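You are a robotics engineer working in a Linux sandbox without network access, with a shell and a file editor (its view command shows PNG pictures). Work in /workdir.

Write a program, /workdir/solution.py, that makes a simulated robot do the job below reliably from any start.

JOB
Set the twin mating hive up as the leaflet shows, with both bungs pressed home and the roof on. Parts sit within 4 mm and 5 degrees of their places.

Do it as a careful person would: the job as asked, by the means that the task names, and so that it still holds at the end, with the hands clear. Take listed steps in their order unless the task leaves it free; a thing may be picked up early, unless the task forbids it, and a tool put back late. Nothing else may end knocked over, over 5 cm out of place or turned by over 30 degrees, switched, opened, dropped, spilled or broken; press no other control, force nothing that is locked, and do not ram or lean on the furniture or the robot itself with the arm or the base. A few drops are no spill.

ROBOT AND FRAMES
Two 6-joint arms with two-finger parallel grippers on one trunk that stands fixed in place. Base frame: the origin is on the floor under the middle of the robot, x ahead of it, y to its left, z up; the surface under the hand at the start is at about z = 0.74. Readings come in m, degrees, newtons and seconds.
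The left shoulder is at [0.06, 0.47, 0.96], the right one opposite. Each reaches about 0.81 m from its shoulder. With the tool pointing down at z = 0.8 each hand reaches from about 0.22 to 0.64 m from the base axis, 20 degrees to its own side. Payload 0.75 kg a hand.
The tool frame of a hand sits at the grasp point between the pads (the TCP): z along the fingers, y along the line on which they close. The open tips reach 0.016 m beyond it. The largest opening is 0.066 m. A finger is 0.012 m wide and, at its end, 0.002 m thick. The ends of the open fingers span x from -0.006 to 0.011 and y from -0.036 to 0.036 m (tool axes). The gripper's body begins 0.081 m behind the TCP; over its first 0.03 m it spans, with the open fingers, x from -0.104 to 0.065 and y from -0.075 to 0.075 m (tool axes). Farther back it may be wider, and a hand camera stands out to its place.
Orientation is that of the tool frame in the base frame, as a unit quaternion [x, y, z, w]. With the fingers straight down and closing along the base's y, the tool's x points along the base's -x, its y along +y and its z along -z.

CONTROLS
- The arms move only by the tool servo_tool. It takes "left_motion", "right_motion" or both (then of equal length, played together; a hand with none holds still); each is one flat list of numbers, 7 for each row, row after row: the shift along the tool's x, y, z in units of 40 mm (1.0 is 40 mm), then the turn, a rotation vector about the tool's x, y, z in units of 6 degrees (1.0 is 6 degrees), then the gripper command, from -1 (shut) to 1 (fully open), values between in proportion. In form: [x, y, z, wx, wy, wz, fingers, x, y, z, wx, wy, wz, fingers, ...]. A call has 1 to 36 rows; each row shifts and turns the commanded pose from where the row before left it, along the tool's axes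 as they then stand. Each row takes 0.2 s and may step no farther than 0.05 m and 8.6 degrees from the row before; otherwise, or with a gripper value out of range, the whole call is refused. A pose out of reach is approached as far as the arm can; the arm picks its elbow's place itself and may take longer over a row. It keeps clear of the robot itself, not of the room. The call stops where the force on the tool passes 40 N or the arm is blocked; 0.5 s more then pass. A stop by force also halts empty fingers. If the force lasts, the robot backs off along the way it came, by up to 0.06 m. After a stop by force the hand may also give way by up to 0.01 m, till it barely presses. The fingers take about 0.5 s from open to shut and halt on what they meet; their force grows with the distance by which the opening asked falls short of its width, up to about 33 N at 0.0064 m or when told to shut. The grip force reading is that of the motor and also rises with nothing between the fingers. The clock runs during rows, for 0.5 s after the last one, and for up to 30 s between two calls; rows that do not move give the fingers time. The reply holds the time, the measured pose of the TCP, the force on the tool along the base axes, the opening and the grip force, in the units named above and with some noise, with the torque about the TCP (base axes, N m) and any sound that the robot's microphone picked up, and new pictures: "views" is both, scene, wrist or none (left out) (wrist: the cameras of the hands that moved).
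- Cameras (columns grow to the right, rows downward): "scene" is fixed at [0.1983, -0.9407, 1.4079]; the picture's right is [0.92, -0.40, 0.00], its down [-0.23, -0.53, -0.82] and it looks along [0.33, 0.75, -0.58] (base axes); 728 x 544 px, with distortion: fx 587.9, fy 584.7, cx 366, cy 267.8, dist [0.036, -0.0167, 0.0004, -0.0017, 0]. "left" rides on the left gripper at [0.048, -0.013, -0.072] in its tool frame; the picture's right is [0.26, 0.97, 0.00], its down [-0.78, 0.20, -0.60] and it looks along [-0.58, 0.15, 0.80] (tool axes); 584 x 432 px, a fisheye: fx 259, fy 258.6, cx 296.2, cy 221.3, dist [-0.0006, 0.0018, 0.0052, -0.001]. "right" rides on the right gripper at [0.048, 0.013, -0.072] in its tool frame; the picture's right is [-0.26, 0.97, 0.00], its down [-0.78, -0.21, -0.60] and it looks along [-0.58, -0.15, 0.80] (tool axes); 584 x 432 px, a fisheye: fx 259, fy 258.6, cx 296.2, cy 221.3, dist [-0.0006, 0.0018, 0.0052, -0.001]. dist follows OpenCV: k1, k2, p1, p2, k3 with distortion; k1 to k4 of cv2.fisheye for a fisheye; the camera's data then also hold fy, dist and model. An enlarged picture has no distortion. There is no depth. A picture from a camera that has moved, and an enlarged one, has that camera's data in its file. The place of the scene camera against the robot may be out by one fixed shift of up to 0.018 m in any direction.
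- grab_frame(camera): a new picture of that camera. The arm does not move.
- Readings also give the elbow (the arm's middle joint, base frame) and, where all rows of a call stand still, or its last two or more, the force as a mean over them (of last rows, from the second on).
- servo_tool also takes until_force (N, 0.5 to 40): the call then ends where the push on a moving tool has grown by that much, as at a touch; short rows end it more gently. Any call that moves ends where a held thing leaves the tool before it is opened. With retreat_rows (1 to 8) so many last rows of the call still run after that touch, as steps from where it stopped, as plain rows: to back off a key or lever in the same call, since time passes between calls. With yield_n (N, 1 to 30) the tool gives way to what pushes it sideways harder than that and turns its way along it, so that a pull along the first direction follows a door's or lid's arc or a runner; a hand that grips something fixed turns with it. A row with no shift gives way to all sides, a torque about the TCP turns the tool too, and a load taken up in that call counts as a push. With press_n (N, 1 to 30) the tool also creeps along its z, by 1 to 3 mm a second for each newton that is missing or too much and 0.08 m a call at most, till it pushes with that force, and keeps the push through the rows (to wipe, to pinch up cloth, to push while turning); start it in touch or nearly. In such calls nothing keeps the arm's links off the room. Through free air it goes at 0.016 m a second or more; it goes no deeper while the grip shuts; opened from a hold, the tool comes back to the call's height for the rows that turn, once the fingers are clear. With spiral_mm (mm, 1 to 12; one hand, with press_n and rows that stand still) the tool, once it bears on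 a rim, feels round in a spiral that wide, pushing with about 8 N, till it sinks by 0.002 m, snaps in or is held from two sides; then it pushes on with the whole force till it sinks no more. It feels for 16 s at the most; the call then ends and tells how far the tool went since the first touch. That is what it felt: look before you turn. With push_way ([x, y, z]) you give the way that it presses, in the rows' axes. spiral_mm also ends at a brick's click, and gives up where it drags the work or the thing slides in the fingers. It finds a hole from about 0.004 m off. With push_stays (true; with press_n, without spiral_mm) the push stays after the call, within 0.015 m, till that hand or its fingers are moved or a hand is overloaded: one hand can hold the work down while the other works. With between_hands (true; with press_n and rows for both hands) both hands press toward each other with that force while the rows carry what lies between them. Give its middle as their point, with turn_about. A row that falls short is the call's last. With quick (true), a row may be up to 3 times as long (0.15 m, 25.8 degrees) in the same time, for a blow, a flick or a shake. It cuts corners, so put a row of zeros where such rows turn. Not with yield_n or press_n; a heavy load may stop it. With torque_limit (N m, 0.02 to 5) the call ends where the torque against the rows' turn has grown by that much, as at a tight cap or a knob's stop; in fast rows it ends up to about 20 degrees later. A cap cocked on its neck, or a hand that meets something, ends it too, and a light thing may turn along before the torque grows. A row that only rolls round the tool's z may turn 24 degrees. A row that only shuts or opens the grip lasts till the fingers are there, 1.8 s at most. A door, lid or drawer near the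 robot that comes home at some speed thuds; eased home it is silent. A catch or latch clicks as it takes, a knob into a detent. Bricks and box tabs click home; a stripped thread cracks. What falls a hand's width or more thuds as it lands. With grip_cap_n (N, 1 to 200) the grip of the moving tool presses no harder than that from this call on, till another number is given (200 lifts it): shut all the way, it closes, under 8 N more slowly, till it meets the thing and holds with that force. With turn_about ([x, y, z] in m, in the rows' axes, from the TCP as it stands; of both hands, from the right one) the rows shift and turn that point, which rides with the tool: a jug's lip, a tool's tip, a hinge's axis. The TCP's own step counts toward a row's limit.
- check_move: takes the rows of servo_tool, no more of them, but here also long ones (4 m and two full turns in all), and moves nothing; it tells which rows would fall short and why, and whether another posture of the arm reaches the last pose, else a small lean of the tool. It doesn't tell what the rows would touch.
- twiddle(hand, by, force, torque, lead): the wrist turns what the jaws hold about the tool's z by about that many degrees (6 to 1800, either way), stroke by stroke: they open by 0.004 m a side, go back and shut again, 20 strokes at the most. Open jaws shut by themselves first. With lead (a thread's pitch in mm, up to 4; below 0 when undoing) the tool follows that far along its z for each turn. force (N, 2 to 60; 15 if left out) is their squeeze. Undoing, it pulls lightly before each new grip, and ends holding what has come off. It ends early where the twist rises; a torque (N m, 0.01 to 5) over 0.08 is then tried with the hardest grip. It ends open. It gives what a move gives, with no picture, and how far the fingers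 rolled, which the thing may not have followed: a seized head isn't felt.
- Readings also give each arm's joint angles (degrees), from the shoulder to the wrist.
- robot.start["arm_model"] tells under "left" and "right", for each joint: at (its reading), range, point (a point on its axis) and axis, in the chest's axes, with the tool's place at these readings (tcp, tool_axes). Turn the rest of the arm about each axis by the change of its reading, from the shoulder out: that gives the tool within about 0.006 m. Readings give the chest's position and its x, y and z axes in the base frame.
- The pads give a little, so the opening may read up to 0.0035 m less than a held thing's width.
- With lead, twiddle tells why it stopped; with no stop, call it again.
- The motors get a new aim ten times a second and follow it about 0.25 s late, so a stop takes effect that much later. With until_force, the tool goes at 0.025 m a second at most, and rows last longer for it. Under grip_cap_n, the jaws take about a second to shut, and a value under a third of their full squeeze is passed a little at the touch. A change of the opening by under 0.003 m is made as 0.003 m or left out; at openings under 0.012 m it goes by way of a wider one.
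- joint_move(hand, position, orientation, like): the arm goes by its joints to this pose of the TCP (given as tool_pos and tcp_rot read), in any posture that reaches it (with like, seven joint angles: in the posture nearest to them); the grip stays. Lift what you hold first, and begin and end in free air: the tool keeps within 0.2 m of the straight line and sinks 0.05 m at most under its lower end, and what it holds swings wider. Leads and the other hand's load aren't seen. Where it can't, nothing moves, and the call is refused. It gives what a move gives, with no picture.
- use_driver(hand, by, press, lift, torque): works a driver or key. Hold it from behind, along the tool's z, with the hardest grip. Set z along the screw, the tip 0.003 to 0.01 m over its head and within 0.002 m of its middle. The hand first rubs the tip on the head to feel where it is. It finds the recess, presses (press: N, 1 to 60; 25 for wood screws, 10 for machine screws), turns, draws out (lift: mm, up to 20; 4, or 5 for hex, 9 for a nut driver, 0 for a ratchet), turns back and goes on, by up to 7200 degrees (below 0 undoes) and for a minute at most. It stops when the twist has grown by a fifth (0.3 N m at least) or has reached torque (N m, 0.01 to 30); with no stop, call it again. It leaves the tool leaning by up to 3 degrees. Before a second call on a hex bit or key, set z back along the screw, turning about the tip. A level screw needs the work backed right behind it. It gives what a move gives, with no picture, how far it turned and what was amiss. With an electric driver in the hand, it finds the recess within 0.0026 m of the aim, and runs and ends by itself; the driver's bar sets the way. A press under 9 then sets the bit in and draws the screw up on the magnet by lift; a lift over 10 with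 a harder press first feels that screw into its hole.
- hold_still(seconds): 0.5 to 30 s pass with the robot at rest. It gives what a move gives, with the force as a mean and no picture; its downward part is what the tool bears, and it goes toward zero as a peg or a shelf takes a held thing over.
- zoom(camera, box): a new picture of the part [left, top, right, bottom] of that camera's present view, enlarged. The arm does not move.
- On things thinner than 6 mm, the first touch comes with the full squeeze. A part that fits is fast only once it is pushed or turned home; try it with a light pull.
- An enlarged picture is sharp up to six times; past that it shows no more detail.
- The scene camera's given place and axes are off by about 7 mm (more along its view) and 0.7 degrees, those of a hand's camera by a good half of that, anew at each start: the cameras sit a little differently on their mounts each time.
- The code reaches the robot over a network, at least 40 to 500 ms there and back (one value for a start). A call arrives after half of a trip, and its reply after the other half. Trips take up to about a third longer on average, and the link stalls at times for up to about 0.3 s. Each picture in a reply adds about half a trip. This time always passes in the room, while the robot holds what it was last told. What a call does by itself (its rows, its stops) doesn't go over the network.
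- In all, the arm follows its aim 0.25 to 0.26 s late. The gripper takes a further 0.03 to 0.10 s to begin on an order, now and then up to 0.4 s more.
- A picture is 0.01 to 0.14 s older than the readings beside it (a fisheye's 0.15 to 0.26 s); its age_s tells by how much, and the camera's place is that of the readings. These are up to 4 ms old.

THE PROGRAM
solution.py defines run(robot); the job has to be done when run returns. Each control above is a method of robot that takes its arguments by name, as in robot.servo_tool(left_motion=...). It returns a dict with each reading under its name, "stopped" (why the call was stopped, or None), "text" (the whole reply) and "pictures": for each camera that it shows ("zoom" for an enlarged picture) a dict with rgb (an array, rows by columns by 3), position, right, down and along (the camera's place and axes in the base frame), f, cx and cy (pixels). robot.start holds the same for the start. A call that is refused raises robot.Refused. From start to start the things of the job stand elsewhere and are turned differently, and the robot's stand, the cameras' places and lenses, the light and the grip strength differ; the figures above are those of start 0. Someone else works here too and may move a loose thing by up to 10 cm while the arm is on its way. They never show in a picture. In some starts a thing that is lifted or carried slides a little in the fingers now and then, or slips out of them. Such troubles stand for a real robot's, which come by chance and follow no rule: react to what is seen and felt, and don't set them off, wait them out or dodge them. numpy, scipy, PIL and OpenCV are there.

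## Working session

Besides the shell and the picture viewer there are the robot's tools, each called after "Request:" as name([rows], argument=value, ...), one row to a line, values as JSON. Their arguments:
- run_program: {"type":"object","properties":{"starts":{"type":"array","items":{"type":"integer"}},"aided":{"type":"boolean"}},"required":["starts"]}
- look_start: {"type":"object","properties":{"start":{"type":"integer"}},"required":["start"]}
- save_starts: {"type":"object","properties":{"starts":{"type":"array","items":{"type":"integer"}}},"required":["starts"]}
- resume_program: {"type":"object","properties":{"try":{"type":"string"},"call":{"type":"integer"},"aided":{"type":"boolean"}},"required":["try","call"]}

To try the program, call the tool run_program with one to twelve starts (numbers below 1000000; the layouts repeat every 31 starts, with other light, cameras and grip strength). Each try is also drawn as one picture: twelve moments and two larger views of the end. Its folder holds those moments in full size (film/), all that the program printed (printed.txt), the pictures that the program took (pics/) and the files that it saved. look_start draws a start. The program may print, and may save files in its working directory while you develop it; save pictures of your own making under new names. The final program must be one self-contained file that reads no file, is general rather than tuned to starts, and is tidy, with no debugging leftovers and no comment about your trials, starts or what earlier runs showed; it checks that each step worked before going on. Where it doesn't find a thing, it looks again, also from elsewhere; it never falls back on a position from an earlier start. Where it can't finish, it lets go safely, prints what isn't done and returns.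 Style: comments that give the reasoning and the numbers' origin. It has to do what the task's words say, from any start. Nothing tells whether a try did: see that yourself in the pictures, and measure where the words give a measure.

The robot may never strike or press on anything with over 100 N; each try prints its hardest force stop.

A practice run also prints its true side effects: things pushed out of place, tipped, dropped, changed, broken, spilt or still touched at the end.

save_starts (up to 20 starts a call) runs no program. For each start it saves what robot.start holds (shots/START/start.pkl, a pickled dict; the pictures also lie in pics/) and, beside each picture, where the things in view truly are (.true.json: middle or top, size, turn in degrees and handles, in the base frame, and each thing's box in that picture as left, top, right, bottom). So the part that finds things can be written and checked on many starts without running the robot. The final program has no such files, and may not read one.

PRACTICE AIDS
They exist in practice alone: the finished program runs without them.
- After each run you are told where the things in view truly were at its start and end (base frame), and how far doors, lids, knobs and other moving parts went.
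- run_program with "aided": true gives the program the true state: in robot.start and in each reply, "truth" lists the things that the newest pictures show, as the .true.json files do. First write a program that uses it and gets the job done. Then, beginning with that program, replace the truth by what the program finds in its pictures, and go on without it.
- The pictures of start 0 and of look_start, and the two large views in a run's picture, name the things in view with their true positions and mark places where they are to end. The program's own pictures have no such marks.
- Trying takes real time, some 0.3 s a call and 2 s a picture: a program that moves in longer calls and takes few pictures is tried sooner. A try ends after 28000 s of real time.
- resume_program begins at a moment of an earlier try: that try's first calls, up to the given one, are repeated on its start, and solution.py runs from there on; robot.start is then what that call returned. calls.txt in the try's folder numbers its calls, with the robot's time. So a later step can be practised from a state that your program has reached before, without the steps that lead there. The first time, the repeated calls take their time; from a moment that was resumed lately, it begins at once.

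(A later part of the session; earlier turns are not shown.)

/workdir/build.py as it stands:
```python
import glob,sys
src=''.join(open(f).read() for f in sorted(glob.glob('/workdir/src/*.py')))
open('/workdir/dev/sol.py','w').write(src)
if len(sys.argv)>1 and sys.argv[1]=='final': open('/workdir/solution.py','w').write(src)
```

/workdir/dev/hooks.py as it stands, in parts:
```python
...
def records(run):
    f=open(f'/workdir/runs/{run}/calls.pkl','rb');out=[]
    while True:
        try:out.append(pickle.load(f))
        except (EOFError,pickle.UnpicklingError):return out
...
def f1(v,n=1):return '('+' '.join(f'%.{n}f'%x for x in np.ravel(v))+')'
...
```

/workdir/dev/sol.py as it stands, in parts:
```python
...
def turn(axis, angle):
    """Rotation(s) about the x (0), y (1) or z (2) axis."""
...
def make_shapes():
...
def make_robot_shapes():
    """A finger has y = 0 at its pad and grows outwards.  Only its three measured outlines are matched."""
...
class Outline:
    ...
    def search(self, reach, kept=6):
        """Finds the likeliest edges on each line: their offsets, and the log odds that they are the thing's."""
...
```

```bash
cd /workdir; git init -q 2>/dev/null; printf 'runs/\nshots/\nv/\n*.pkl\n__pycache__\nstart0/\n*.png\n' > .gitignore; git add src dev/*.py dev/hl dev/lg build.py >/dev/null 2>&1; git -c user.name=a -c user.email=a@b commit -qm base; 
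echo "--- sweeps"; for r in runs/022_start*; do awk -v r=${r##*start} '/^SET/{n=$3} /swayTrue/{getline x; print r,n,prev,"=>",x} {if($0~/glide #|moved/)prev=$0}' $r/log.txt; done | sed 's/  */ /g; s/glide //; s/F([^)]*)//g' | cut -c1-170 | head -50
echo "--- snaps"; grep -h -B3 -A1 "heard" runs/0*/log.txt | grep -v track | grep -i -B2 -A1 snap | cut -c1-140 | head -30
```

```text
--- sweeps
11 feeder #177 moved(0.1 -1.1 -3.2)  off(-1.3 5.5 12.5)(0.9 0.2 0.2) sd(0.5 0 => #178 moved(0.6 1.5 -4.0)  off(-1.5 3.1 8.5)(0.3 -0.0 0.3) sd(0.5 0
11 feeder #177 moved(0.1 -1.1 -3.2)  off(-1.3 5.5 12.5)(0.9 0.2 0.2) sd(0.5 0 => #179 moved(-0.5 0.1 -8.1)  off(-1.1 2.8 0.4)(0.2 0.1 0.2) sd(0.6 0.
11 feeder #217 moved(0.4 0.5 -6.5)  off(-2.1 -2.0 5.4)(-0.6 0.4 0.3) sd(0.5 => #218 moved(-0.2 0.1 -0.5)  off(-1.8 -2.2 4.9)(-0.6 0.3 -0.1) sd(0.6
11 frame #324 moved(0.6 -2.3 -4.1)  off(-0.5 5.6 11.6)(1.0 0.3 -0.2) sd(0.7 => #325 moved(0.7 1.8 -5.8)  off(-0.5 3.1 5.5)(0.6 -0.2 -0.1) sd(0.7 
11 frame #324 moved(0.6 -2.3 -4.1)  off(-0.5 5.6 11.6)(1.0 0.3 -0.2) sd(0.7 => #326 moved(0.6 -0.9 -7.4)  off(-1.1 4.2 -1.8)(0.7 -0.1 -0.3) sd(0.7
11 frame #406 moved(-0.1 -0.1 -0.2)  off(-2.4 -1.8 14.1)(-0.4 0.4 0.1) sd(0.5 => #407 moved(-1.7 -0.4 -11.6)  off(-0.2 -1.0 2.5)(-0.2 0.1 -0.0) sd(0.6
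12 feeder #88 moved(-0.1 0.2 -0.5)  off(0.6 2.9 12.7)(0.6 -0.1 -0.0) sd(0.5 => #89 moved(-2.3 0.2 -9.3)  off(0.5 -0.1 3.3)(0.1 -0.2 0.1) sd(0.6 0
12 feeder #134 moved(1.2 0.2 -1.8)  off(1.5 0.1 6.4)(-0.1 -0.1 -0.0) sd(0.5 => #135 moved(0.9 0.4 -0.9)  off(1.0 1.1 5.6)(0.0 0.1 -0.2) sd(0.5 0.
12 feeder #134 moved(1.2 0.2 -1.8)  off(1.5 0.1 6.4)(-0.1 -0.1 -0.0) sd(0.5 => #136 moved(0.0 0.1 0.1)  off(0.4 1.0 5.5)(-0.1 0.2 0.2) sd(0.6 0.
12 feeder #147 moved(1.1 0.2 -1.1)  off(-1.3 3.3 12.6)(0.6 0.2 0.0) sd(0.5 0 => #148 moved(-0.4 -1.2 -3.7)  off(0.1 2.9 9.0)(0.6 0.0 0.1) sd(0.6 0.6
12 feeder #147 moved(1.1 0.2 -1.1)  off(-1.3 3.3 12.6)(0.6 0.2 0.0) sd(0.5 0 => #149 moved(0.1 0.6 -3.7)  off(-0.7 3.0 5.3)(0.6 0.1 0.1) sd(0.7 0.
12 feeder #157 moved(3.1 -0.8 -3.9)  off(-0.9 6.0 11.0)(1.1 0.2 0.1) sd(0.6 0 => #158 moved(-1.6 -0.9 -4.3)  off(0.1 4.1 6.6)(0.8 0.2 0.1) sd(0.6 0.6
12 feeder #157 moved(3.1 -0.8 -3.9)  off(-0.9 6.0 11.0)(1.1 0.2 0.1) sd(0.6 0 => #159 moved(-0.4 1.0 -1.7)  off(-1.2 3.3 4.6)(0.6 0.2 0.3) sd(0.7 0.
12 frame #193 moved(0.4 0.1 -4.7)  off(1.1 1.4 6.7)(0.0 -0.2 0.1) sd(0.5 0. => #194 moved(0.0 0.1 -7.3)  off(1.0 2.2 -0.5)(0.5 -0.2 -0.1) sd(0.6 
12 frame #376 moved(0.7 0.3 -4.2)  off(-1.1 1.5 8.6)(0.3 0.2 0.2) sd(0.6 0. => #377 moved(-1.8 -0.1 -9.7)  off(-0.7 -0.9 -1.3)(-0.0 -0.1 0.4) sd(0.
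12 frame #435 moved(0.2 0.8 -5.4)  off(0.1 1.3 6.7)(0.1 -0.1 0.1) sd(0.5 0. => #436 moved(-1.6 -0.3 -6.9)  off(0.8 -0.9 -0.4)(-0.2 -0.4 0.3) sd(0.5
12 frame #461 moved(0.9 0.2 -6.3)  off(-1.2 2.3 6.1)(0.4 -0.1 0.0) sd(0.6 0 => #462 moved(-2.2 -0.4 -6.5)  off(-0.3 -0.6 -0.7)(-0.0 -0.3 -0.1) sd(0
12 slide #499 moved(0.6 -0.2 -10.5)  off(-1.2 1.1 18.6)(0.0 0.3 0.1) sd(0.5 0 => #500 moved(-0.3 0.1 -19.0)  off(-1.3 0.9 -0.3)(0.2 0.2 0.6) sd(0.7 0
12 roof #716 moved(-1.1 -0.5 -0.0)  off(-0.5 0.8 27.6)(0.8 0.1 0.6) sd(1.0 0 => #717 moved(0.7 -0.5 4.1)  off(0.1 0.4 31.6)(-0.4 -0.0 -0.1) sd(1.0
12 roof #716 moved(-1.1 -0.5 -0.0)  off(-0.5 0.8 27.6)(0.8 0.1 0.6) sd(1.0 0 => #718 moved(0.4 -1.2 3.9)  off(1.6 -0.3 35.5)(-1.6 -0.3 -0.5) sd(1.
12 roof #731 moved(-0.8 -1.4 1.7)  off(-1.7 -7.1 18.1)(-2.5 -0.6 0.1) sd(0. => #732 moved(1.4 -0.2 5.3)  off(-1.3 -6.5 23.3)(-3.4 -0.9 -0.4) sd(1
12 roof #731 moved(-0.8 -1.4 1.7)  off(-1.7 -7.1 18.1)(-2.5 -0.6 0.1) sd(0. => #733 moved(-1.0 0.1 0.8)  off(-1.3 -8.4 24.2)(-4.2 -1.0 -0.4) sd(1
13 divider #59 miss(2.2 -3.2 11.7) 1.3  => #60 moved(-0.3 0.1 -8.6)  off(2.6 1.5 97.1)(0.7 -0.6 -0.1) sd(0.7 
13 feeder #131 moved(0.4 -0.4 -10.7)  off(1.2 1.8 6.7)(0.5 -0.5 -0.2) sd(0.5 0 => #132 moved(-0.6 -0.0 -0.0)  off(1.1 1.0 6.6)(0.3 -0.3 -0.2) sd(0.6 0
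13 feeder #131 moved(0.4 -0.4 -10.7)  off(1.2 1.8 6.7)(0.5 -0.5 -0.2) sd(0.5 0 => #133 moved(0.4 -0.2 -0.3)  off(0.9 1.2 6.3)(0.1 -0.0 -0.2) sd(0.6 0
13 feeder #144 moved(0.5 -0.3 -0.1)  off(4.5 2.2 13.6)(0.6 -0.9 -0.2) sd(0.5 => #145 moved(-0.3 -0.1 -0.1)  off(4.2 1.6 13.4)(0.5 -0.7 -0.0) sd(0.6 
13 feeder #144 moved(0.5 -0.3 -0.1)  off(4.5 2.2 13.6)(0.6 -0.9 -0.2) sd(0.5 => #146 moved(0.4 -0.9 -0.3)  off(5.3 2.2 13.2)(0.6 -0.8 -0.1) sd(0.6 
13 feeder #155 moved(1.1 0.6 -1.8)  off(0.9 2.5 11.6)(0.5 -0.4 -0.1) sd(0.5 => #156 moved(-0.4 0.1 -5.3)  off(0.8 1.7 6.3)(0.3 -0.4 -0.2) sd(0.6 0
13 feeder #155 moved(1.1 0.6 -1.8)  off(0.9 2.5 11.6)(0.5 -0.4 -0.1) sd(0.5 => #157 moved(-0.3 -0.3 -0.4)  off(0.5 1.3 5.9)(0.2 -0.0 -0.2) sd(0.6 0
13 feeder #175 moved(0.2 -0.4 -3.3)  off(0.5 -0.1 6.1)(0.0 -0.2 -0.1) sd(0.5 => #176 moved(-0.3 0.0 0.1)  off(0.4 -0.6 6.2)(-0.1 -0.2 -0.2) sd(0.5
13 feeder #175 moved(0.2 -0.4 -3.3)  off(0.5 -0.1 6.1)(0.0 -0.2 -0.1) sd(0.5 => #177 moved(-0.2 0.4 -0.3)  off(-0.5 -1.2 5.9)(-0.5 0.2 -0.0) sd(0.6
13 feeder #182 moved(1.8 0.4 -7.7)  off(0.1 2.0 6.3)(0.4 -0.3 -0.0) sd(0.5 0 => #183 moved(-0.2 -0.3 -0.1)  off(0.1 1.7 6.2)(0.2 -0.1 -0.2) sd(0.5 0
13 feeder #182 moved(1.8 0.4 -7.7)  off(0.1 2.0 6.3)(0.4 -0.3 -0.0) sd(0.5 0 => #184 moved(-0.2 -0.2 -0.3)  off(-0.3 1.7 5.9)(0.3 0.4 -0.2) sd(0.5 0
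13 feeder #196 moved(1.4 -1.6 -0.6)  off(4.3 2.5 13.1)(0.7 -0.6 0.2) sd(0.5 0 => #197 moved(0.0 -0.3 -0.1)  off(4.7 2.5 13.1)(0.7 -0.6 0.4) sd(0.5 0
13 feeder #196 moved(1.4 -1.6 -0.6)  off(4.3 2.5 13.1)(0.7 -0.6 0.2) sd(0.5 0 => #198 moved(0.4 -0.8 0.0)  off(5.2 3.0 13.1)(0.7 -0.5 0.3) sd(0.6 0
13 feeder #214 moved(0.2 -1.4 -3.6)  off(-0.4 0.9 6.1)(0.3 0.2 0.0) sd(0.6 0. => #215 moved(-0.4 0.1 0.2)  off(-0.2 0.6 6.3)(0.4 -0.1 0.1) sd(0.6 0
13 feeder #214 moved(0.2 -1.4 -3.6)  off(-0.4 0.9 6.1)(0.3 0.2 0.0) sd(0.6 0. => #216 moved(0.1 -0.2 -0.3)  off(-0.6 0.5 6.0)(0.3 0.3 -0.0) sd(0.7 0
13 feeder #233 moved(0.3 -2.6 -1.9)  off(5.8 2.2 12.9)(0.8 -0.9 0.1) sd(0.5 0 => #234 moved(-0.3 0.1 0.2)  off(5.4 1.8 13.0)(0.6 -0.6 -0.2) sd(0.5 
13 feeder #233 moved(0.3 -2.6 -1.9)  off(5.8 2.2 12.9)(0.8 -0.9 0.1) sd(0.5 0 => #235 moved(0.2 -0.5 -0.2)  off(5.7 2.2 12.9)(0.8 -0.5 -0.2) sd(0.6 
13 feeder #242 moved(0.9 -1.4 -4.3)  off(4.3 2.3 12.7)(0.7 -0.9 0.2) sd(0.5 0 => #243 moved(-0.3 0.2 0.3)  off(3.8 1.9 12.9)(0.6 -0.7 -0.0) sd(0.5 
13 feeder #242 moved(0.9 -1.4 -4.3)  off(4.3 2.3 12.7)(0.7 -0.9 0.2) sd(0.5 0 => #244 moved(0.4 -1.1 -0.1)  off(5.0 2.3 12.8)(0.6 -0.8 -0.1) sd(0.6 
13 feeder #262 moved(1.5 -0.7 -5.1)  off(-0.0 0.9 6.2)(0.2 0.1 -0.0) sd(0.5 0 => #263 moved(-0.4 -0.0 0.1)  off(0.1 0.4 6.3)(0.2 0.0 -0.2) sd(0.5 0.
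13 feeder #262 moved(1.5 -0.7 -5.1)  off(-0.0 0.9 6.2)(0.2 0.1 -0.0) sd(0.5 0 => #264 moved(0.5 -0.1 -0.3)  off(-0.3 0.9 6.0)(0.2 0.4 -0.2) sd(0.6 0
13 feeder #273 moved(0.2 -0.1 -0.4)  off(1.0 3.4 13.6)(0.7 -0.2 -0.1) sd(0.5 => #274 moved(-0.6 0.2 -1.8)  off(0.1 2.5 11.8)(0.4 0.4 -0.5) sd(0.6 0
13 feeder #273 moved(0.2 -0.1 -0.4)  off(1.0 3.4 13.6)(0.7 -0.2 -0.1) sd(0.5 => #275 moved(-0.4 0.1 -5.5)  off(-0.2 1.8 6.2)(0.2 0.5 -0.1) sd(0.6 0
13 feeder #285 moved(1.0 -0.4 -0.7)  off(0.5 4.3 12.8)(0.7 -0.1 0.1) sd(0.5 0 => #286 moved(-0.6 0.1 -0.8)  off(-0.2 3.3 12.0)(0.5 0.4 -0.3) sd(0.6 
13 feeder #285 moved(1.0 -0.4 -0.7)  off(0.5 4.3 12.8)(0.7 -0.1 0.1) sd(0.5 0 => #287 moved(-0.4 0.1 -6.7)  off(-0.7 2.7 5.2)(0.3 0.7 -0.2) sd(0.6 0
13 feeder #349 moved(2.0 -1.0 -1.9)  off(0.6 3.9 13.1)(0.6 -0.3 0.1) sd(0.5 0 => #350 moved(-1.1 0.6 -4.6)  off(-0.5 2.5 8.3)(0.4 0.1 0.1) sd(0.5 0.
13 feeder #349 moved(2.0 -1.0 -1.9)  off(0.6 3.9 13.1)(0.6 -0.3 0.1) sd(0.5 0 => #351 moved(-1.1 -0.4 -8.9)  off(-0.3 0.8 -0.8)(0.0 0.3 -0.1) sd(0.6 
13 frame #434 moved(0.8 0.2 -0.3)  off(1.3 3.8 12.9)(0.5 -0.1 -0.1) sd(0.5 => #435 moved(-0.2 0.0 -4.1)  off(1.6 3.6 8.8)(0.5 -0.2 0.1) sd(0.5 0.
--- snaps
    glide #127 miss(1.2 1.2 4.9) 0.5 F(2 0 13)
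    press(30,) swayFalse
  NOTE #128 heard: snap
      #128 moved(1.3 1.5 -1.4) F(-9 -6 32)
--
    glide #637 miss(0.1 1.2 3.9) 0.5 F(-6 -5 6)
    press(30,) swayFalse
  NOTE #638 heard: snap
      #638 moved(4.7 3.9 -1.9) F(-3 -4 31)
--
    glide #680 miss(0.5 2.1 4.4) 0.6 F(-0 -1 7)
    press(30,) swayFalse
  NOTE #681 heard: snap
      #681 moved(8.7 9.6 -2.8) F(-5 -6 29)
--
    glide #531 miss(0.0 1.9 2.8) 0.6 F(-0 0 8)
    press(30,) swayFalse
  NOTE #532 heard: snap
  NOTE #532 stops so far: 1, the hardest at 40 Nbash: git: command not found
```

```bash
cd /workdir; grep -c "" runs/0*/log.txt | wc -l; grep -H "TROUBLE" runs/0*/log.txt | grep -E "moved|not where" | sed 's/runs\///; s/\/log.txt//' | cut -c1-90 | head -40; for r in 022_start16:597 022_start11:364 022_start12:245 022_start12:384; do n=${r#*:}; echo "== $r"; grep -B7 "TROUBLE #$n " runs/${r%:*}/log.txt | cut -c1-150 | grep -v glide; done
```

```text
27
018_start12:TROUBLE the slide 2 is not where it was
022_start11:TROUBLE #499 the slide 2 is not where it was
022_start11:TROUBLE #512 the slide 2 is not where it was
022_start11:TROUBLE #525 the slide 2 is not where it was
022_start12:TROUBLE #354 the hive is not where it was
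022_start12:TROUBLE #414 the hive is not where it was
022_start12:TROUBLE #437 the hive is not where it was
022_start12:TROUBLE #783 the roof is not where it was
022_start12:TROUBLE #796 the roof is not where it was
022_start12:TROUBLE #821 the roof is not where it was
022_start13:TROUBLE #318 the feeder 1 has moved
022_start16:TROUBLE #401 the hive is not where it was
022_start16:TROUBLE #422 the hive is not where it was
022_start16:TROUBLE #444 the hive is not where it was
022_start16:TROUBLE #461 the hive is not where it was
022_start16:TROUBLE #617 the slide 2 is not where it was
022_start16:TROUBLE #775 the slide 1 is not where it was
022_start2:TROUBLE #440 the slide 1 is not where it was
022_start2:TROUBLE #577 the slide 1 is not where it was
022_start8:TROUBLE #596 the bung 1 is not where it was
022_start8:TROUBLE #641 the bung 1 is not where it was
022_start8:TROUBLE #746 the bung 1 is not where it was
== 022_start16:597
  (before check off(0.7 0.7 -1.0)(0.2 -0.1 0.2) sd(1.6 1
   track #597 right hive True s0.91/2.10 n450 d (0.5 0.1 -0.4) (-0.0 -0.2 -0.0)
   track #597 scene hive True s0.86/1.71 n450 d (0.0 -0.0 0.0) (-0.0 0.0 0.0)
   track #597 right slide 2 True s0.99/2.69 n107 d (-1.7 -0.3 1.4) (0.9 2.1 -0.4)
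   track #597 scene slide 2 True s0.38/-0.53 n352 s0.48/-0.04 n272 s0.65/0.48 n265 d (-3.9 5.6 -6.6) (-1.0 -1.5 0.7)
TROUBLE #597 the slide 2 does not sit right
== 022_start11:364
  (before check off(-1.5 1.5 2.1)(0.5 0.5 0.1) sd(1.5 1.
   track #364 left hive True s0.77/1.20 n393 s0.79/1.22 n389 d (2.3 -0.8 -0.2) (-0.0 -0.4 0.0)
   track #364 scene hive True s0.61/0.57 n450 s0.87/1.79 n450 d (1.9 -0.5 0.0) (-0.0 0.0 -0.0)
   track #364 left frame 4 True s0.99/2.59 n191 d (0.8 1.1 -0.3) (-0.6 0.1 0.2)
   track #364 scene frame 4 True s0.56/0.10 n79 s0.78/0.48 n77 d (-0.0 -4.6 0.5) (-1.6 -1.7 -0.5)
TROUBLE #364 the frame 4 does not sit right
== 022_start12:245
  (before check off(-0.5 1.8 -0.4)(0.6 0.2 0.3) sd(1.5 1
   track #245 right hive True s0.83/1.63 n450 s0.83/1.66 n450 d (0.3 -0.4 0.6) (-0.0 -0.0 -0.1)
   track #245 scene hive True s0.87/1.88 n450 d (0.0 -0.0 0.0) (-0.0 -0.0 -0.0)
   track #245 right frame 3 True s1.00/2.27 n86 d (-0.2 -7.1 0.7) (-4.4 1.4 -0.8)
   track #245 scene frame 3 True s0.99/2.32 n409 d (-1.8 0.3 -0.0) (0.2 -0.1 0.0)
TROUBLE #245 the frame 3 does not sit right
== 022_start12:384
  (before check off(-0.5 -0.2 0.2)(-0.0 0.2 0.3) sd(1.5 
   track #384 right hive True s0.82/1.85 n340 s0.84/1.88 n340 d (-0.8 0.8 1.0) (0.1 0.3 -0.1)
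   track #384 scene hive True s0.87/1.90 n450 d (-0.2 0.0 0.1) (-0.0 -0.0 -0.0)
   track #384 right frame 1 True s1.00/2.49 n285 d (1.5 4.6 0.0) (3.3 -0.1 -0.2)
   track #384 scene frame 1 True s1.00/2.70 n237 d (-0.2 -0.1 0.0) (-0.1 0.1 0.0)
TROUBLE #384 the frame 1 does not sit right
```

```bash
cd /workdir; mkdir -p bak; cp -r src bak/src_022; cat > dev/tr.py <<'E'
"""tr.py RUN call [name-part]: true poses in the hive's frame at a call"""
import sys;sys.path.insert(0,'/workdir/dev')
from hooks import *
R=records(sys.argv[1]);T={}
for n in map(int,sys.argv[2].split(',')):
    tr=next(r[2]['truth'] for r in R[n::-1] if r[2].get('truth'))
    hv=next(t for r in R[n::-1] for t in r[2].get('truth') or [] if t['name']=='twin mating hive')
    Rz=sol.turn(2,np.radians(hv['yaw']));o=np.array(hv['centre'])+Rz@[0,.010,0];o[2]=.74
    print(n,'hive',f1(o*1000,0),hv['yaw'],*[f"| {t['name'].split()[-1]}{f1((np.array(t['centre'])-o)@Rz*1000,0)} y{(t['yaw']-hv['yaw'])%180:.0f} t{t['tilt']}" for t in tr if len(sys.argv)<4 or sys.argv[3] in t['name']])
E
cd dev; python tr.py 022_start12 243,245,247,382,384 frame; python tr.py 022_start11 364 frame;  python tr.py 022_start16 597 slide; python ov.py 022_start12 244 245
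```

```text
243 hive (509 -48 740) -92.0 | frame(-356 9 59) y92 t0 | frame(-308 10 59) y92 t0 | frame(59 1 64) y91 t0 | frame(-58 1 64) y91 t0
245 hive (509 -48 740) -92.0 | frame(-356 9 59) y92 t0 | frame(-308 10 59) y92 t0 | frame(59 1 64) y91 t0 | frame(-58 1 64) y91 t0
247 hive (509 -48 740) -92.0 | frame(-356 9 59) y92 t0 | frame(-308 10 59) y92 t0 | frame(59 1 64) y91 t0 | frame(-58 1 64) y91 t0
382 hive (510 -51 740) -91.0 | frame(24 1 64) y90 t0 | frame(-24 1 64) y90 t0 | frame(59 1 64) y90 t0 | frame(-60 -1 64) y90 t0
384 hive (510 -51 740) -91.0 | frame(24 1 64) y90 t0 | frame(-24 1 64) y90 t0 | frame(59 1 64) y90 t0 | frame(-60 -1 64) y90 t0
364 hive (394 -91 740) 179.0 | frame(-25 1 64) y90 t0 | frame(-60 -1 64) y90 t0 | frame(59 1 64) y90 t0 | frame(24 1 64) y90 t0
597 hive (431 49 740) -73.0 | slide(61 -85 37) y0 t1 | slide(341 -183 4) y29 t64
```

```bash
cd /workdir; sed -n 1,60p dev/ov.py; cat dev/fw.py; cat dev/th.py | head -30
```

```text
"""overlay: ov.py run n [n...]  -> v/a.png"""
import sys;sys.path.insert(0,'/workdir/dev')
from vt import *
from hooks import *
def overlay(v,size=584,lines=True):
    d=decode(v['rec'])['pictures']['zoom'];pic=Picture(d,v['cam']);k=size/d['rgb'].shape[0]
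    im=cv2.resize(np.clip(d['rgb']*1.2,0,255).astype(np.uint8),None,fx=k,fy=k,interpolation=cv2.INTER_AREA if k<1 else cv2.INTER_CUBIC)
    bodies=[(SH[kind_of(n)],M) for n,M in v['things'].items()]+[b for T,w in v['hands'].values() for b in fingers(T,w)]
    for sh,M in bodies if lines else []:
        P=apply(inverse(v['V'])@M,sh.points);P=P[P[:,2]>.02];u=pic.project(P);ok=pic.inside(u);P,u=P[ok],u[ok]
        if not len(P):continue
        dd=np.max([trace(bodies,v['V'],pic.rays(u+e))[0] for e in([.02,.01],[-.02,-.01],[.01,-.02],[-.01,.02])],0)
        u=np.rint((u[dd>P[:,2]-.0004]+.5)*k-.5).astype(int);im[u[:,1],u[:,0]]=(0,255,255)
    cv2.putText(im,f"{v['n']} {v['cam']}",(4,14),0,.5,(255,255,255),1);return im
def sheet(ims,path='/workdir/v/a.png',width=1500):
    rows=[[]]
    for im in ims:
        if sum(i.shape[1] for i in rows[-1])+im.shape[1]>width:rows.append([])
        rows[-1].append(im)
    rows=[np.hstack(r) for r in rows if r];W=max(r.shape[1] for r in rows)
    cv2.imwrite(path,np.vstack([np.pad(r,((0,0),(0,W-r.shape[1]),(0,0))) for r in rows])[...,::-1])
if __name__=='__main__':
    V=views(sys.argv[1]);size=int(os.environ.get('S',480))
    sheet([overlay(V[min(V,key=lambda n:abs(n-int(a.rstrip('r'))))],size,not a.endswith('r')) for a in sys.argv[2:]])
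"""a Fitter filled from the truth of a saved start"""
import sys;sys.path.insert(0,'/workdir/dev')
from vt import *
from hooks import *
def fake_world(s,cls=None):
    r,truth,_=shot(s);R=Fake();R.start=r;R.truth=truth;R.n=0;w=(cls or Fitter)(R);cnt=collections.Counter()
    for k,M in true_things(truth):
        cnt[k]+=1;n=k if k in('hive','roof','divider','rack','divider stand','slide stand') else f'{k} {cnt[k]}'
        w.put(n,M,spread(1,1),FREE_PLAY)
    d=w.pose('divider')[:3,3] if 'divider' in w.things else np.array([.355,.3,0]);w.dx,w.dy=d[0]-.355,d[1]-.252
    w.put('leaflet',standing(.72+w.dx,w.dy-.15,.74,0),spread(1,1),FREE_PLAY)
    w.put('flask',standing(.885+w.dx,w.dy-.6,.74,0),spread(1,1),FREE_PLAY)
    g=BENCH_GRID;w.bench_seen=(g[...,0]>.22+w.dx)&(g[...,0]<.95+w.dx)&(g[...,1]>-.69+w.dy)&(g[...,1]<.5+w.dy)
    return w
def top(w,extra=(),k=330,title=''):
    im=np.full((int(.8*k),int(1.4*k),3),255,np.uint8);P=lambda p:np.rint(np.c_[(.7-p[:,1])*k,(.95-p[:,0])*k]).astype(np.int32)
    for p in P(BENCH_GRID[w.bench_seen]):
        if 0<=p[1]<im.shape[0] and 0<=p[0]<im.shape[1]:im[p[1]-2:p[1]+2,max(p[0]-2,0):p[0]+2]=(250,225,220)
    col={'hive':(0,140,0),'slide':(200,160,0),'bung':(150,80,0),'feeder':(90,90,255),'cover':(200,120,40),'roof':(90,90,90)}
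    for n,M,c in [(n,w.pose(n),col.get(kind_of(n),(0,0,0))) for n in w.things]+[(n,M,(255,0,255)) for n,M in extra]:
        sh=w.shapes[kind_of(n)];cv2.polylines(im,[cv2.convexHull(P(apply(M,sh.hull)))],True,c,1)
        if n=='hive':cv2.line(im,*map(tuple,P(apply(M,np.array([[-.1,-.085,0],[.1,-.085,0]])))),c,3)
    cv2.putText(im,title,(4,14),0,.5,(0,0,0),1);return im
if __name__=='__main__':
    from ov import sheet
    ims=[]
    for s in range(20):
        w=fake_world(s);o=[]
        for n in w.things:
            if kind_of(n) in SEATS:
                c=min(w.taking_costs(h,n).min() for h in HANDS)
                if c>5:o.append(f'{n} {c:.0f} '+f1(w.pose(n)[:2,3],2))
        print(s,len(w.things),o);ims.append(top(w,k=265,title=str(s)))
    sheet(ims)
"""th.py run [from to]: truth changes by call"""
import sys
from hooks import *
R=records(sys.argv[1]);a,b=(int(x) for x in (sys.argv[2:4] or (0,1e9)));last={}
for n,(m,k,r) in enumerate(R):
    for t in r.get('truth') or []:
        c=np.array(t['centre']);L=last.setdefault(t['name'],[])
        d=[np.linalg.norm(c-x) for x in L]
        if not d or min(d)>.0025:
            if d and a<=n<=b and 'comb' not in t['name']:print(n,m,t['name'],t['centre'],t['yaw'],t['tilt'])
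            L.append(c)
```

View /workdir/v/a.png

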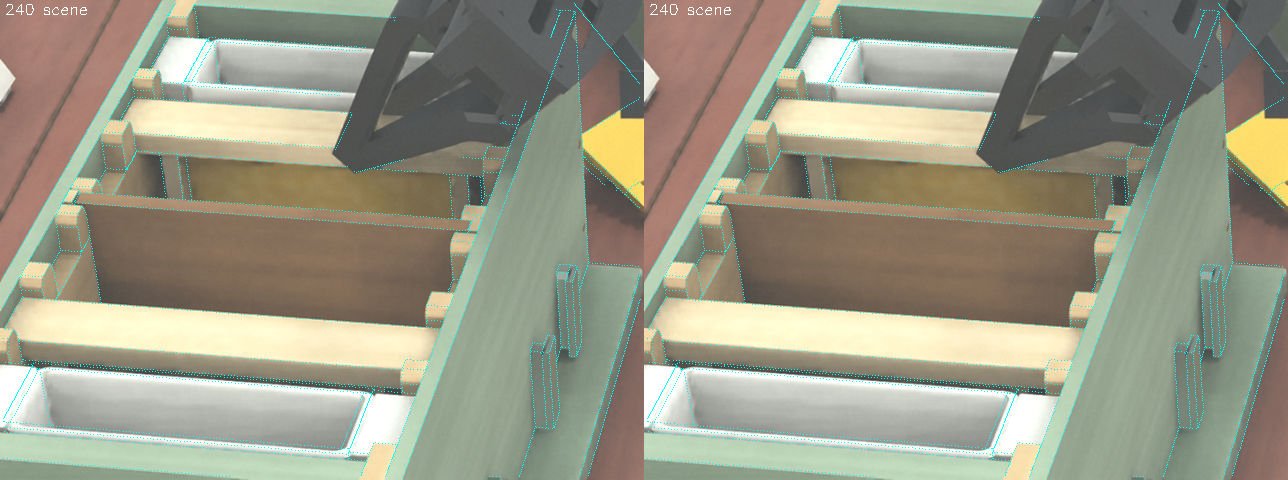

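```bash
cd /workdir; python - <<'E'
import glob,re,collections,numpy as np
good=collections.defaultdict(list);bad=[]
for f in sorted(glob.glob('runs/0[12]*/log.txt')):
    L=open(f).read().split('\n')
    for i,l in enumerate(L):
        if l.startswith(' enter') and 'err(' in l:
            p=next(x for x in L[i::-1] if ' find ' in x);m=re.search(r'#(\d+) (\w+) f(\d+) ([\w ]+): \[s([\d.]+) f([\d.]+) m([-\d.]+) n(\d+)',p)
            if not m:continue
            e=np.linalg.norm([float(x) for x in re.search(r'err\(([^)]*)',l)[1].split()]);t=re.search(r'tilt(\d+)/(\d+)',l)
            if e<25 and abs(int(t[1])-int(t[2]))<20:good[m[4]].append((float(m[5]),float(m[6]),float(m[7]),int(m[8])))
            else:bad.append(f"{f[5:-8]} #{m[1]} {m[2]} {m[4]} s{m[5]} f{m[6]} m{m[7]} n{m[8]} e{e:.0f} {t[0]}")
for k,v in good.items():
    v=np.array(v);print(k,len(v),'s',np.percentile(v[:,0],[0,10,50]).round(2),'f',np.percentile(v[:,1],[0,10,50]).round(2),'m',np.percentile(v[:,2],[0,10,50]).round(2),'n',np.percentile(v[:,3],[0,10,50]))
print(*bad,sep='\n')
E
python - <<'E'
import sys;sys.path.insert(0,'/workdir/dev')
from sol import *
P=make_robot_shapes();print({k:len(v.probes) for k,v in P.items()},{k:len(v.probes) for k,v in make_shapes().items()})
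E
```

```text
roof 21 s [0.56 0.6  0.73] f [0.91 0.95 0.99] m [-0.01  0.38  0.56] n [450. 450. 450.]
hive 27 s [0.42 0.73 0.85] f [0.85 0.96 0.97] m [-0.52  0.87  1.53] n [450. 450. 450.]
cover 41 s [0.52 0.64 0.91] f [0.74 0.86 0.99] m [-0.72  0.02  1.37] n [450. 450. 450.]
bung 39 s [0.53 0.7  0.83] f [0.73 0.98 1.  ] m [-0.78  0.44  1.1 ] n [ 60. 152. 193.]
feeder 37 s [0.51 0.69 0.81] f [0.83 0.91 0.98] m [-0.31  0.47  1.25] n [422. 450. 450.]
slide 39 s [0.53 0.7  0.8 ] f [0.81 0.93 0.98] m [-0.01  0.57  1.4 ] n [132. 285. 450.]
divider 1 s [0.6 0.6 0.6] f [1. 1. 1.] m [0.57 0.57 0.57] n [450. 450. 450.]
013_start0 #12 scene slide s0.70 f0.97 m0.69 n450 e26 tilt65/64
013_start0 #14 scene slide s0.70 f0.79 m0.74 n450 e13 tilt43/102
013_start12 #16 scene slide s0.81 f0.97 m1.66 n302 e18 tilt44/3
013_start16 #7 scene cover s0.55 f0.86 m-0.41 n450 e25 tilt0/0
013_start16 #15 scene slide s0.51 f1.00 m0.02 n384 e29 tilt64/64
016_start8 #6 scene hive s0.85 f0.98 m1.66 n450 e30 tilt0/0
018_start12 #16 scene slide s0.86 f0.95 m1.71 n431 e24 tilt99/3
021_start8 #6 scene hive s0.84 f0.98 m1.66 n450 e35 tilt0/0
021_start8 #7 scene cover s0.92 f1.00 m1.53 n450 e31 tilt0/0
021_start8 #11 scene feeder s0.74 f0.98 m1.13 n450 e31 tilt0/0
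022_start11 #444 left slide s0.55 f1.00 m-0.55 n22 e79 tilt87/90
022_start11 #507 scene slide s0.78 f0.90 m0.39 n195 e105 tilt64/90
022_start11 #520 scene slide s0.95 f1.00 m1.71 n147 e28 tilt132/90
022_start12 #763 scene roof s0.64 f1.00 m-0.21 n450 e27 tilt0/180
022_start12 #790 scene roof s0.64 f1.00 m-0.21 n450 e27 tilt0/180
022_start12 #803 scene roof s0.64 f1.00 m-0.13 n450 e26 tilt0/180
022_start12 #828 scene roof s0.64 f1.00 m-0.18 n450 e27 tilt0/180
022_start13 #573 scene frame s0.94 f0.99 m2.03 n375 e32 tilt0/0
022_start16 #13 scene feeder s0.68 f0.93 m0.21 n350 e26 tilt0/0
022_start2 #34 right slide s0.71 f0.94 m1.17 n450 e43 tilt46/64
022_start8 #637 left bung s0.46 f0.97 m-0.96 n191 e545 tilt141/0
022_start8 #728 left bung s0.94 f1.00 m1.99 n109 e362 tilt53/0
022_start8 #781 left bung s0.79 f0.99 m0.96 n58 e382 tilt82/0
{-1: 54, 1: 54, 'palm': 144, 'camera': 26, 'forearm': 96, 'upper arm': 206} {'hive': 901, 'frame': 144, 'feeder': 146, 'slide': 92, 'divider': 52, 'cover': 220, 'bung': 96, 'roof': 192, 'rack': 228, 'divider stand': 80, 'slide stand': 116, 'leaflet': 250, 'flask': 384, 'full rack': 804, 'standing divider': 132}
```

```bash
cd /workdir; grep -l lever dev/*.py; grep -n lever dev/j*.py | cut -c1-220 | head; grep -H -E "slipped|thud" runs/0*/log.txt | sed 's/runs\///; s/\/log.txt//' | cut -c1-90; grep -h -A1 -E "LETGO" runs/022*/log.txt >/dev/null; grep -h -B2 LETGO runs/0[12]*/log.txt | grep "watch.*bung" | cut -c1-100; cat build.py
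```

```text
dev/j7.py
dev/sol.py
dev/j7.py:18:            L=links(q1,h);lever=np.linalg.norm((L[4][:3,3]-shoulder(h))[:2]);lever2=np.linalg.norm((L[4][:3,3]-L[2][:3,3])[:2])
dev/j7.py:21:                    if s[j] and last[h][j]:ev.append((int(run[9:]),h=='left',j,s[j]!=last[h][j],s[j],np.degrees((dc[j]-dq[j])*s[j]),lever,lever2,np.degrees(abs(dq[j]))))
022_start11:  NOTE #479 heard: thud
  watch #118 bung 1 off(-0.5 2.6 1.8)(4.4 -1.0 0.0) sd(1.1 1.2 1.3)(1.5 3.4 2.8)
  watch #628 bung 2 off(0.3 -0.4 0.8)(0.1 -0.1 -0.0) sd(0.2 0.1 0.2)(0.2 0.2 0.4)
  watch #671 bung 1 off(0.5 0.2 2.2)(3.1 -0.8 -0.0) sd(0.3 0.6 0.5)(0.4 0.4 0.9)
  watch #522 bung 2 off(-0.4 0.5 1.9)(-0.1 0.1 -0.0) sd(0.1 0.2 0.2)(0.4 0.3 0.6)
  watch #563 bung 1 off(0.2 0.1 2.2)(0.7 0.2 0.0) sd(0.4 0.3 0.2)(0.2 0.2 1.1)
import glob,sys
src=''.join(open(f).read() for f in sorted(glob.glob('/workdir/src/*.py')))
open('/workdir/dev/sol.py','w').write(src)
if len(sys.argv)>1 and sys.argv[1]=='final': open('/workdir/solution.py','w').write(src)
```

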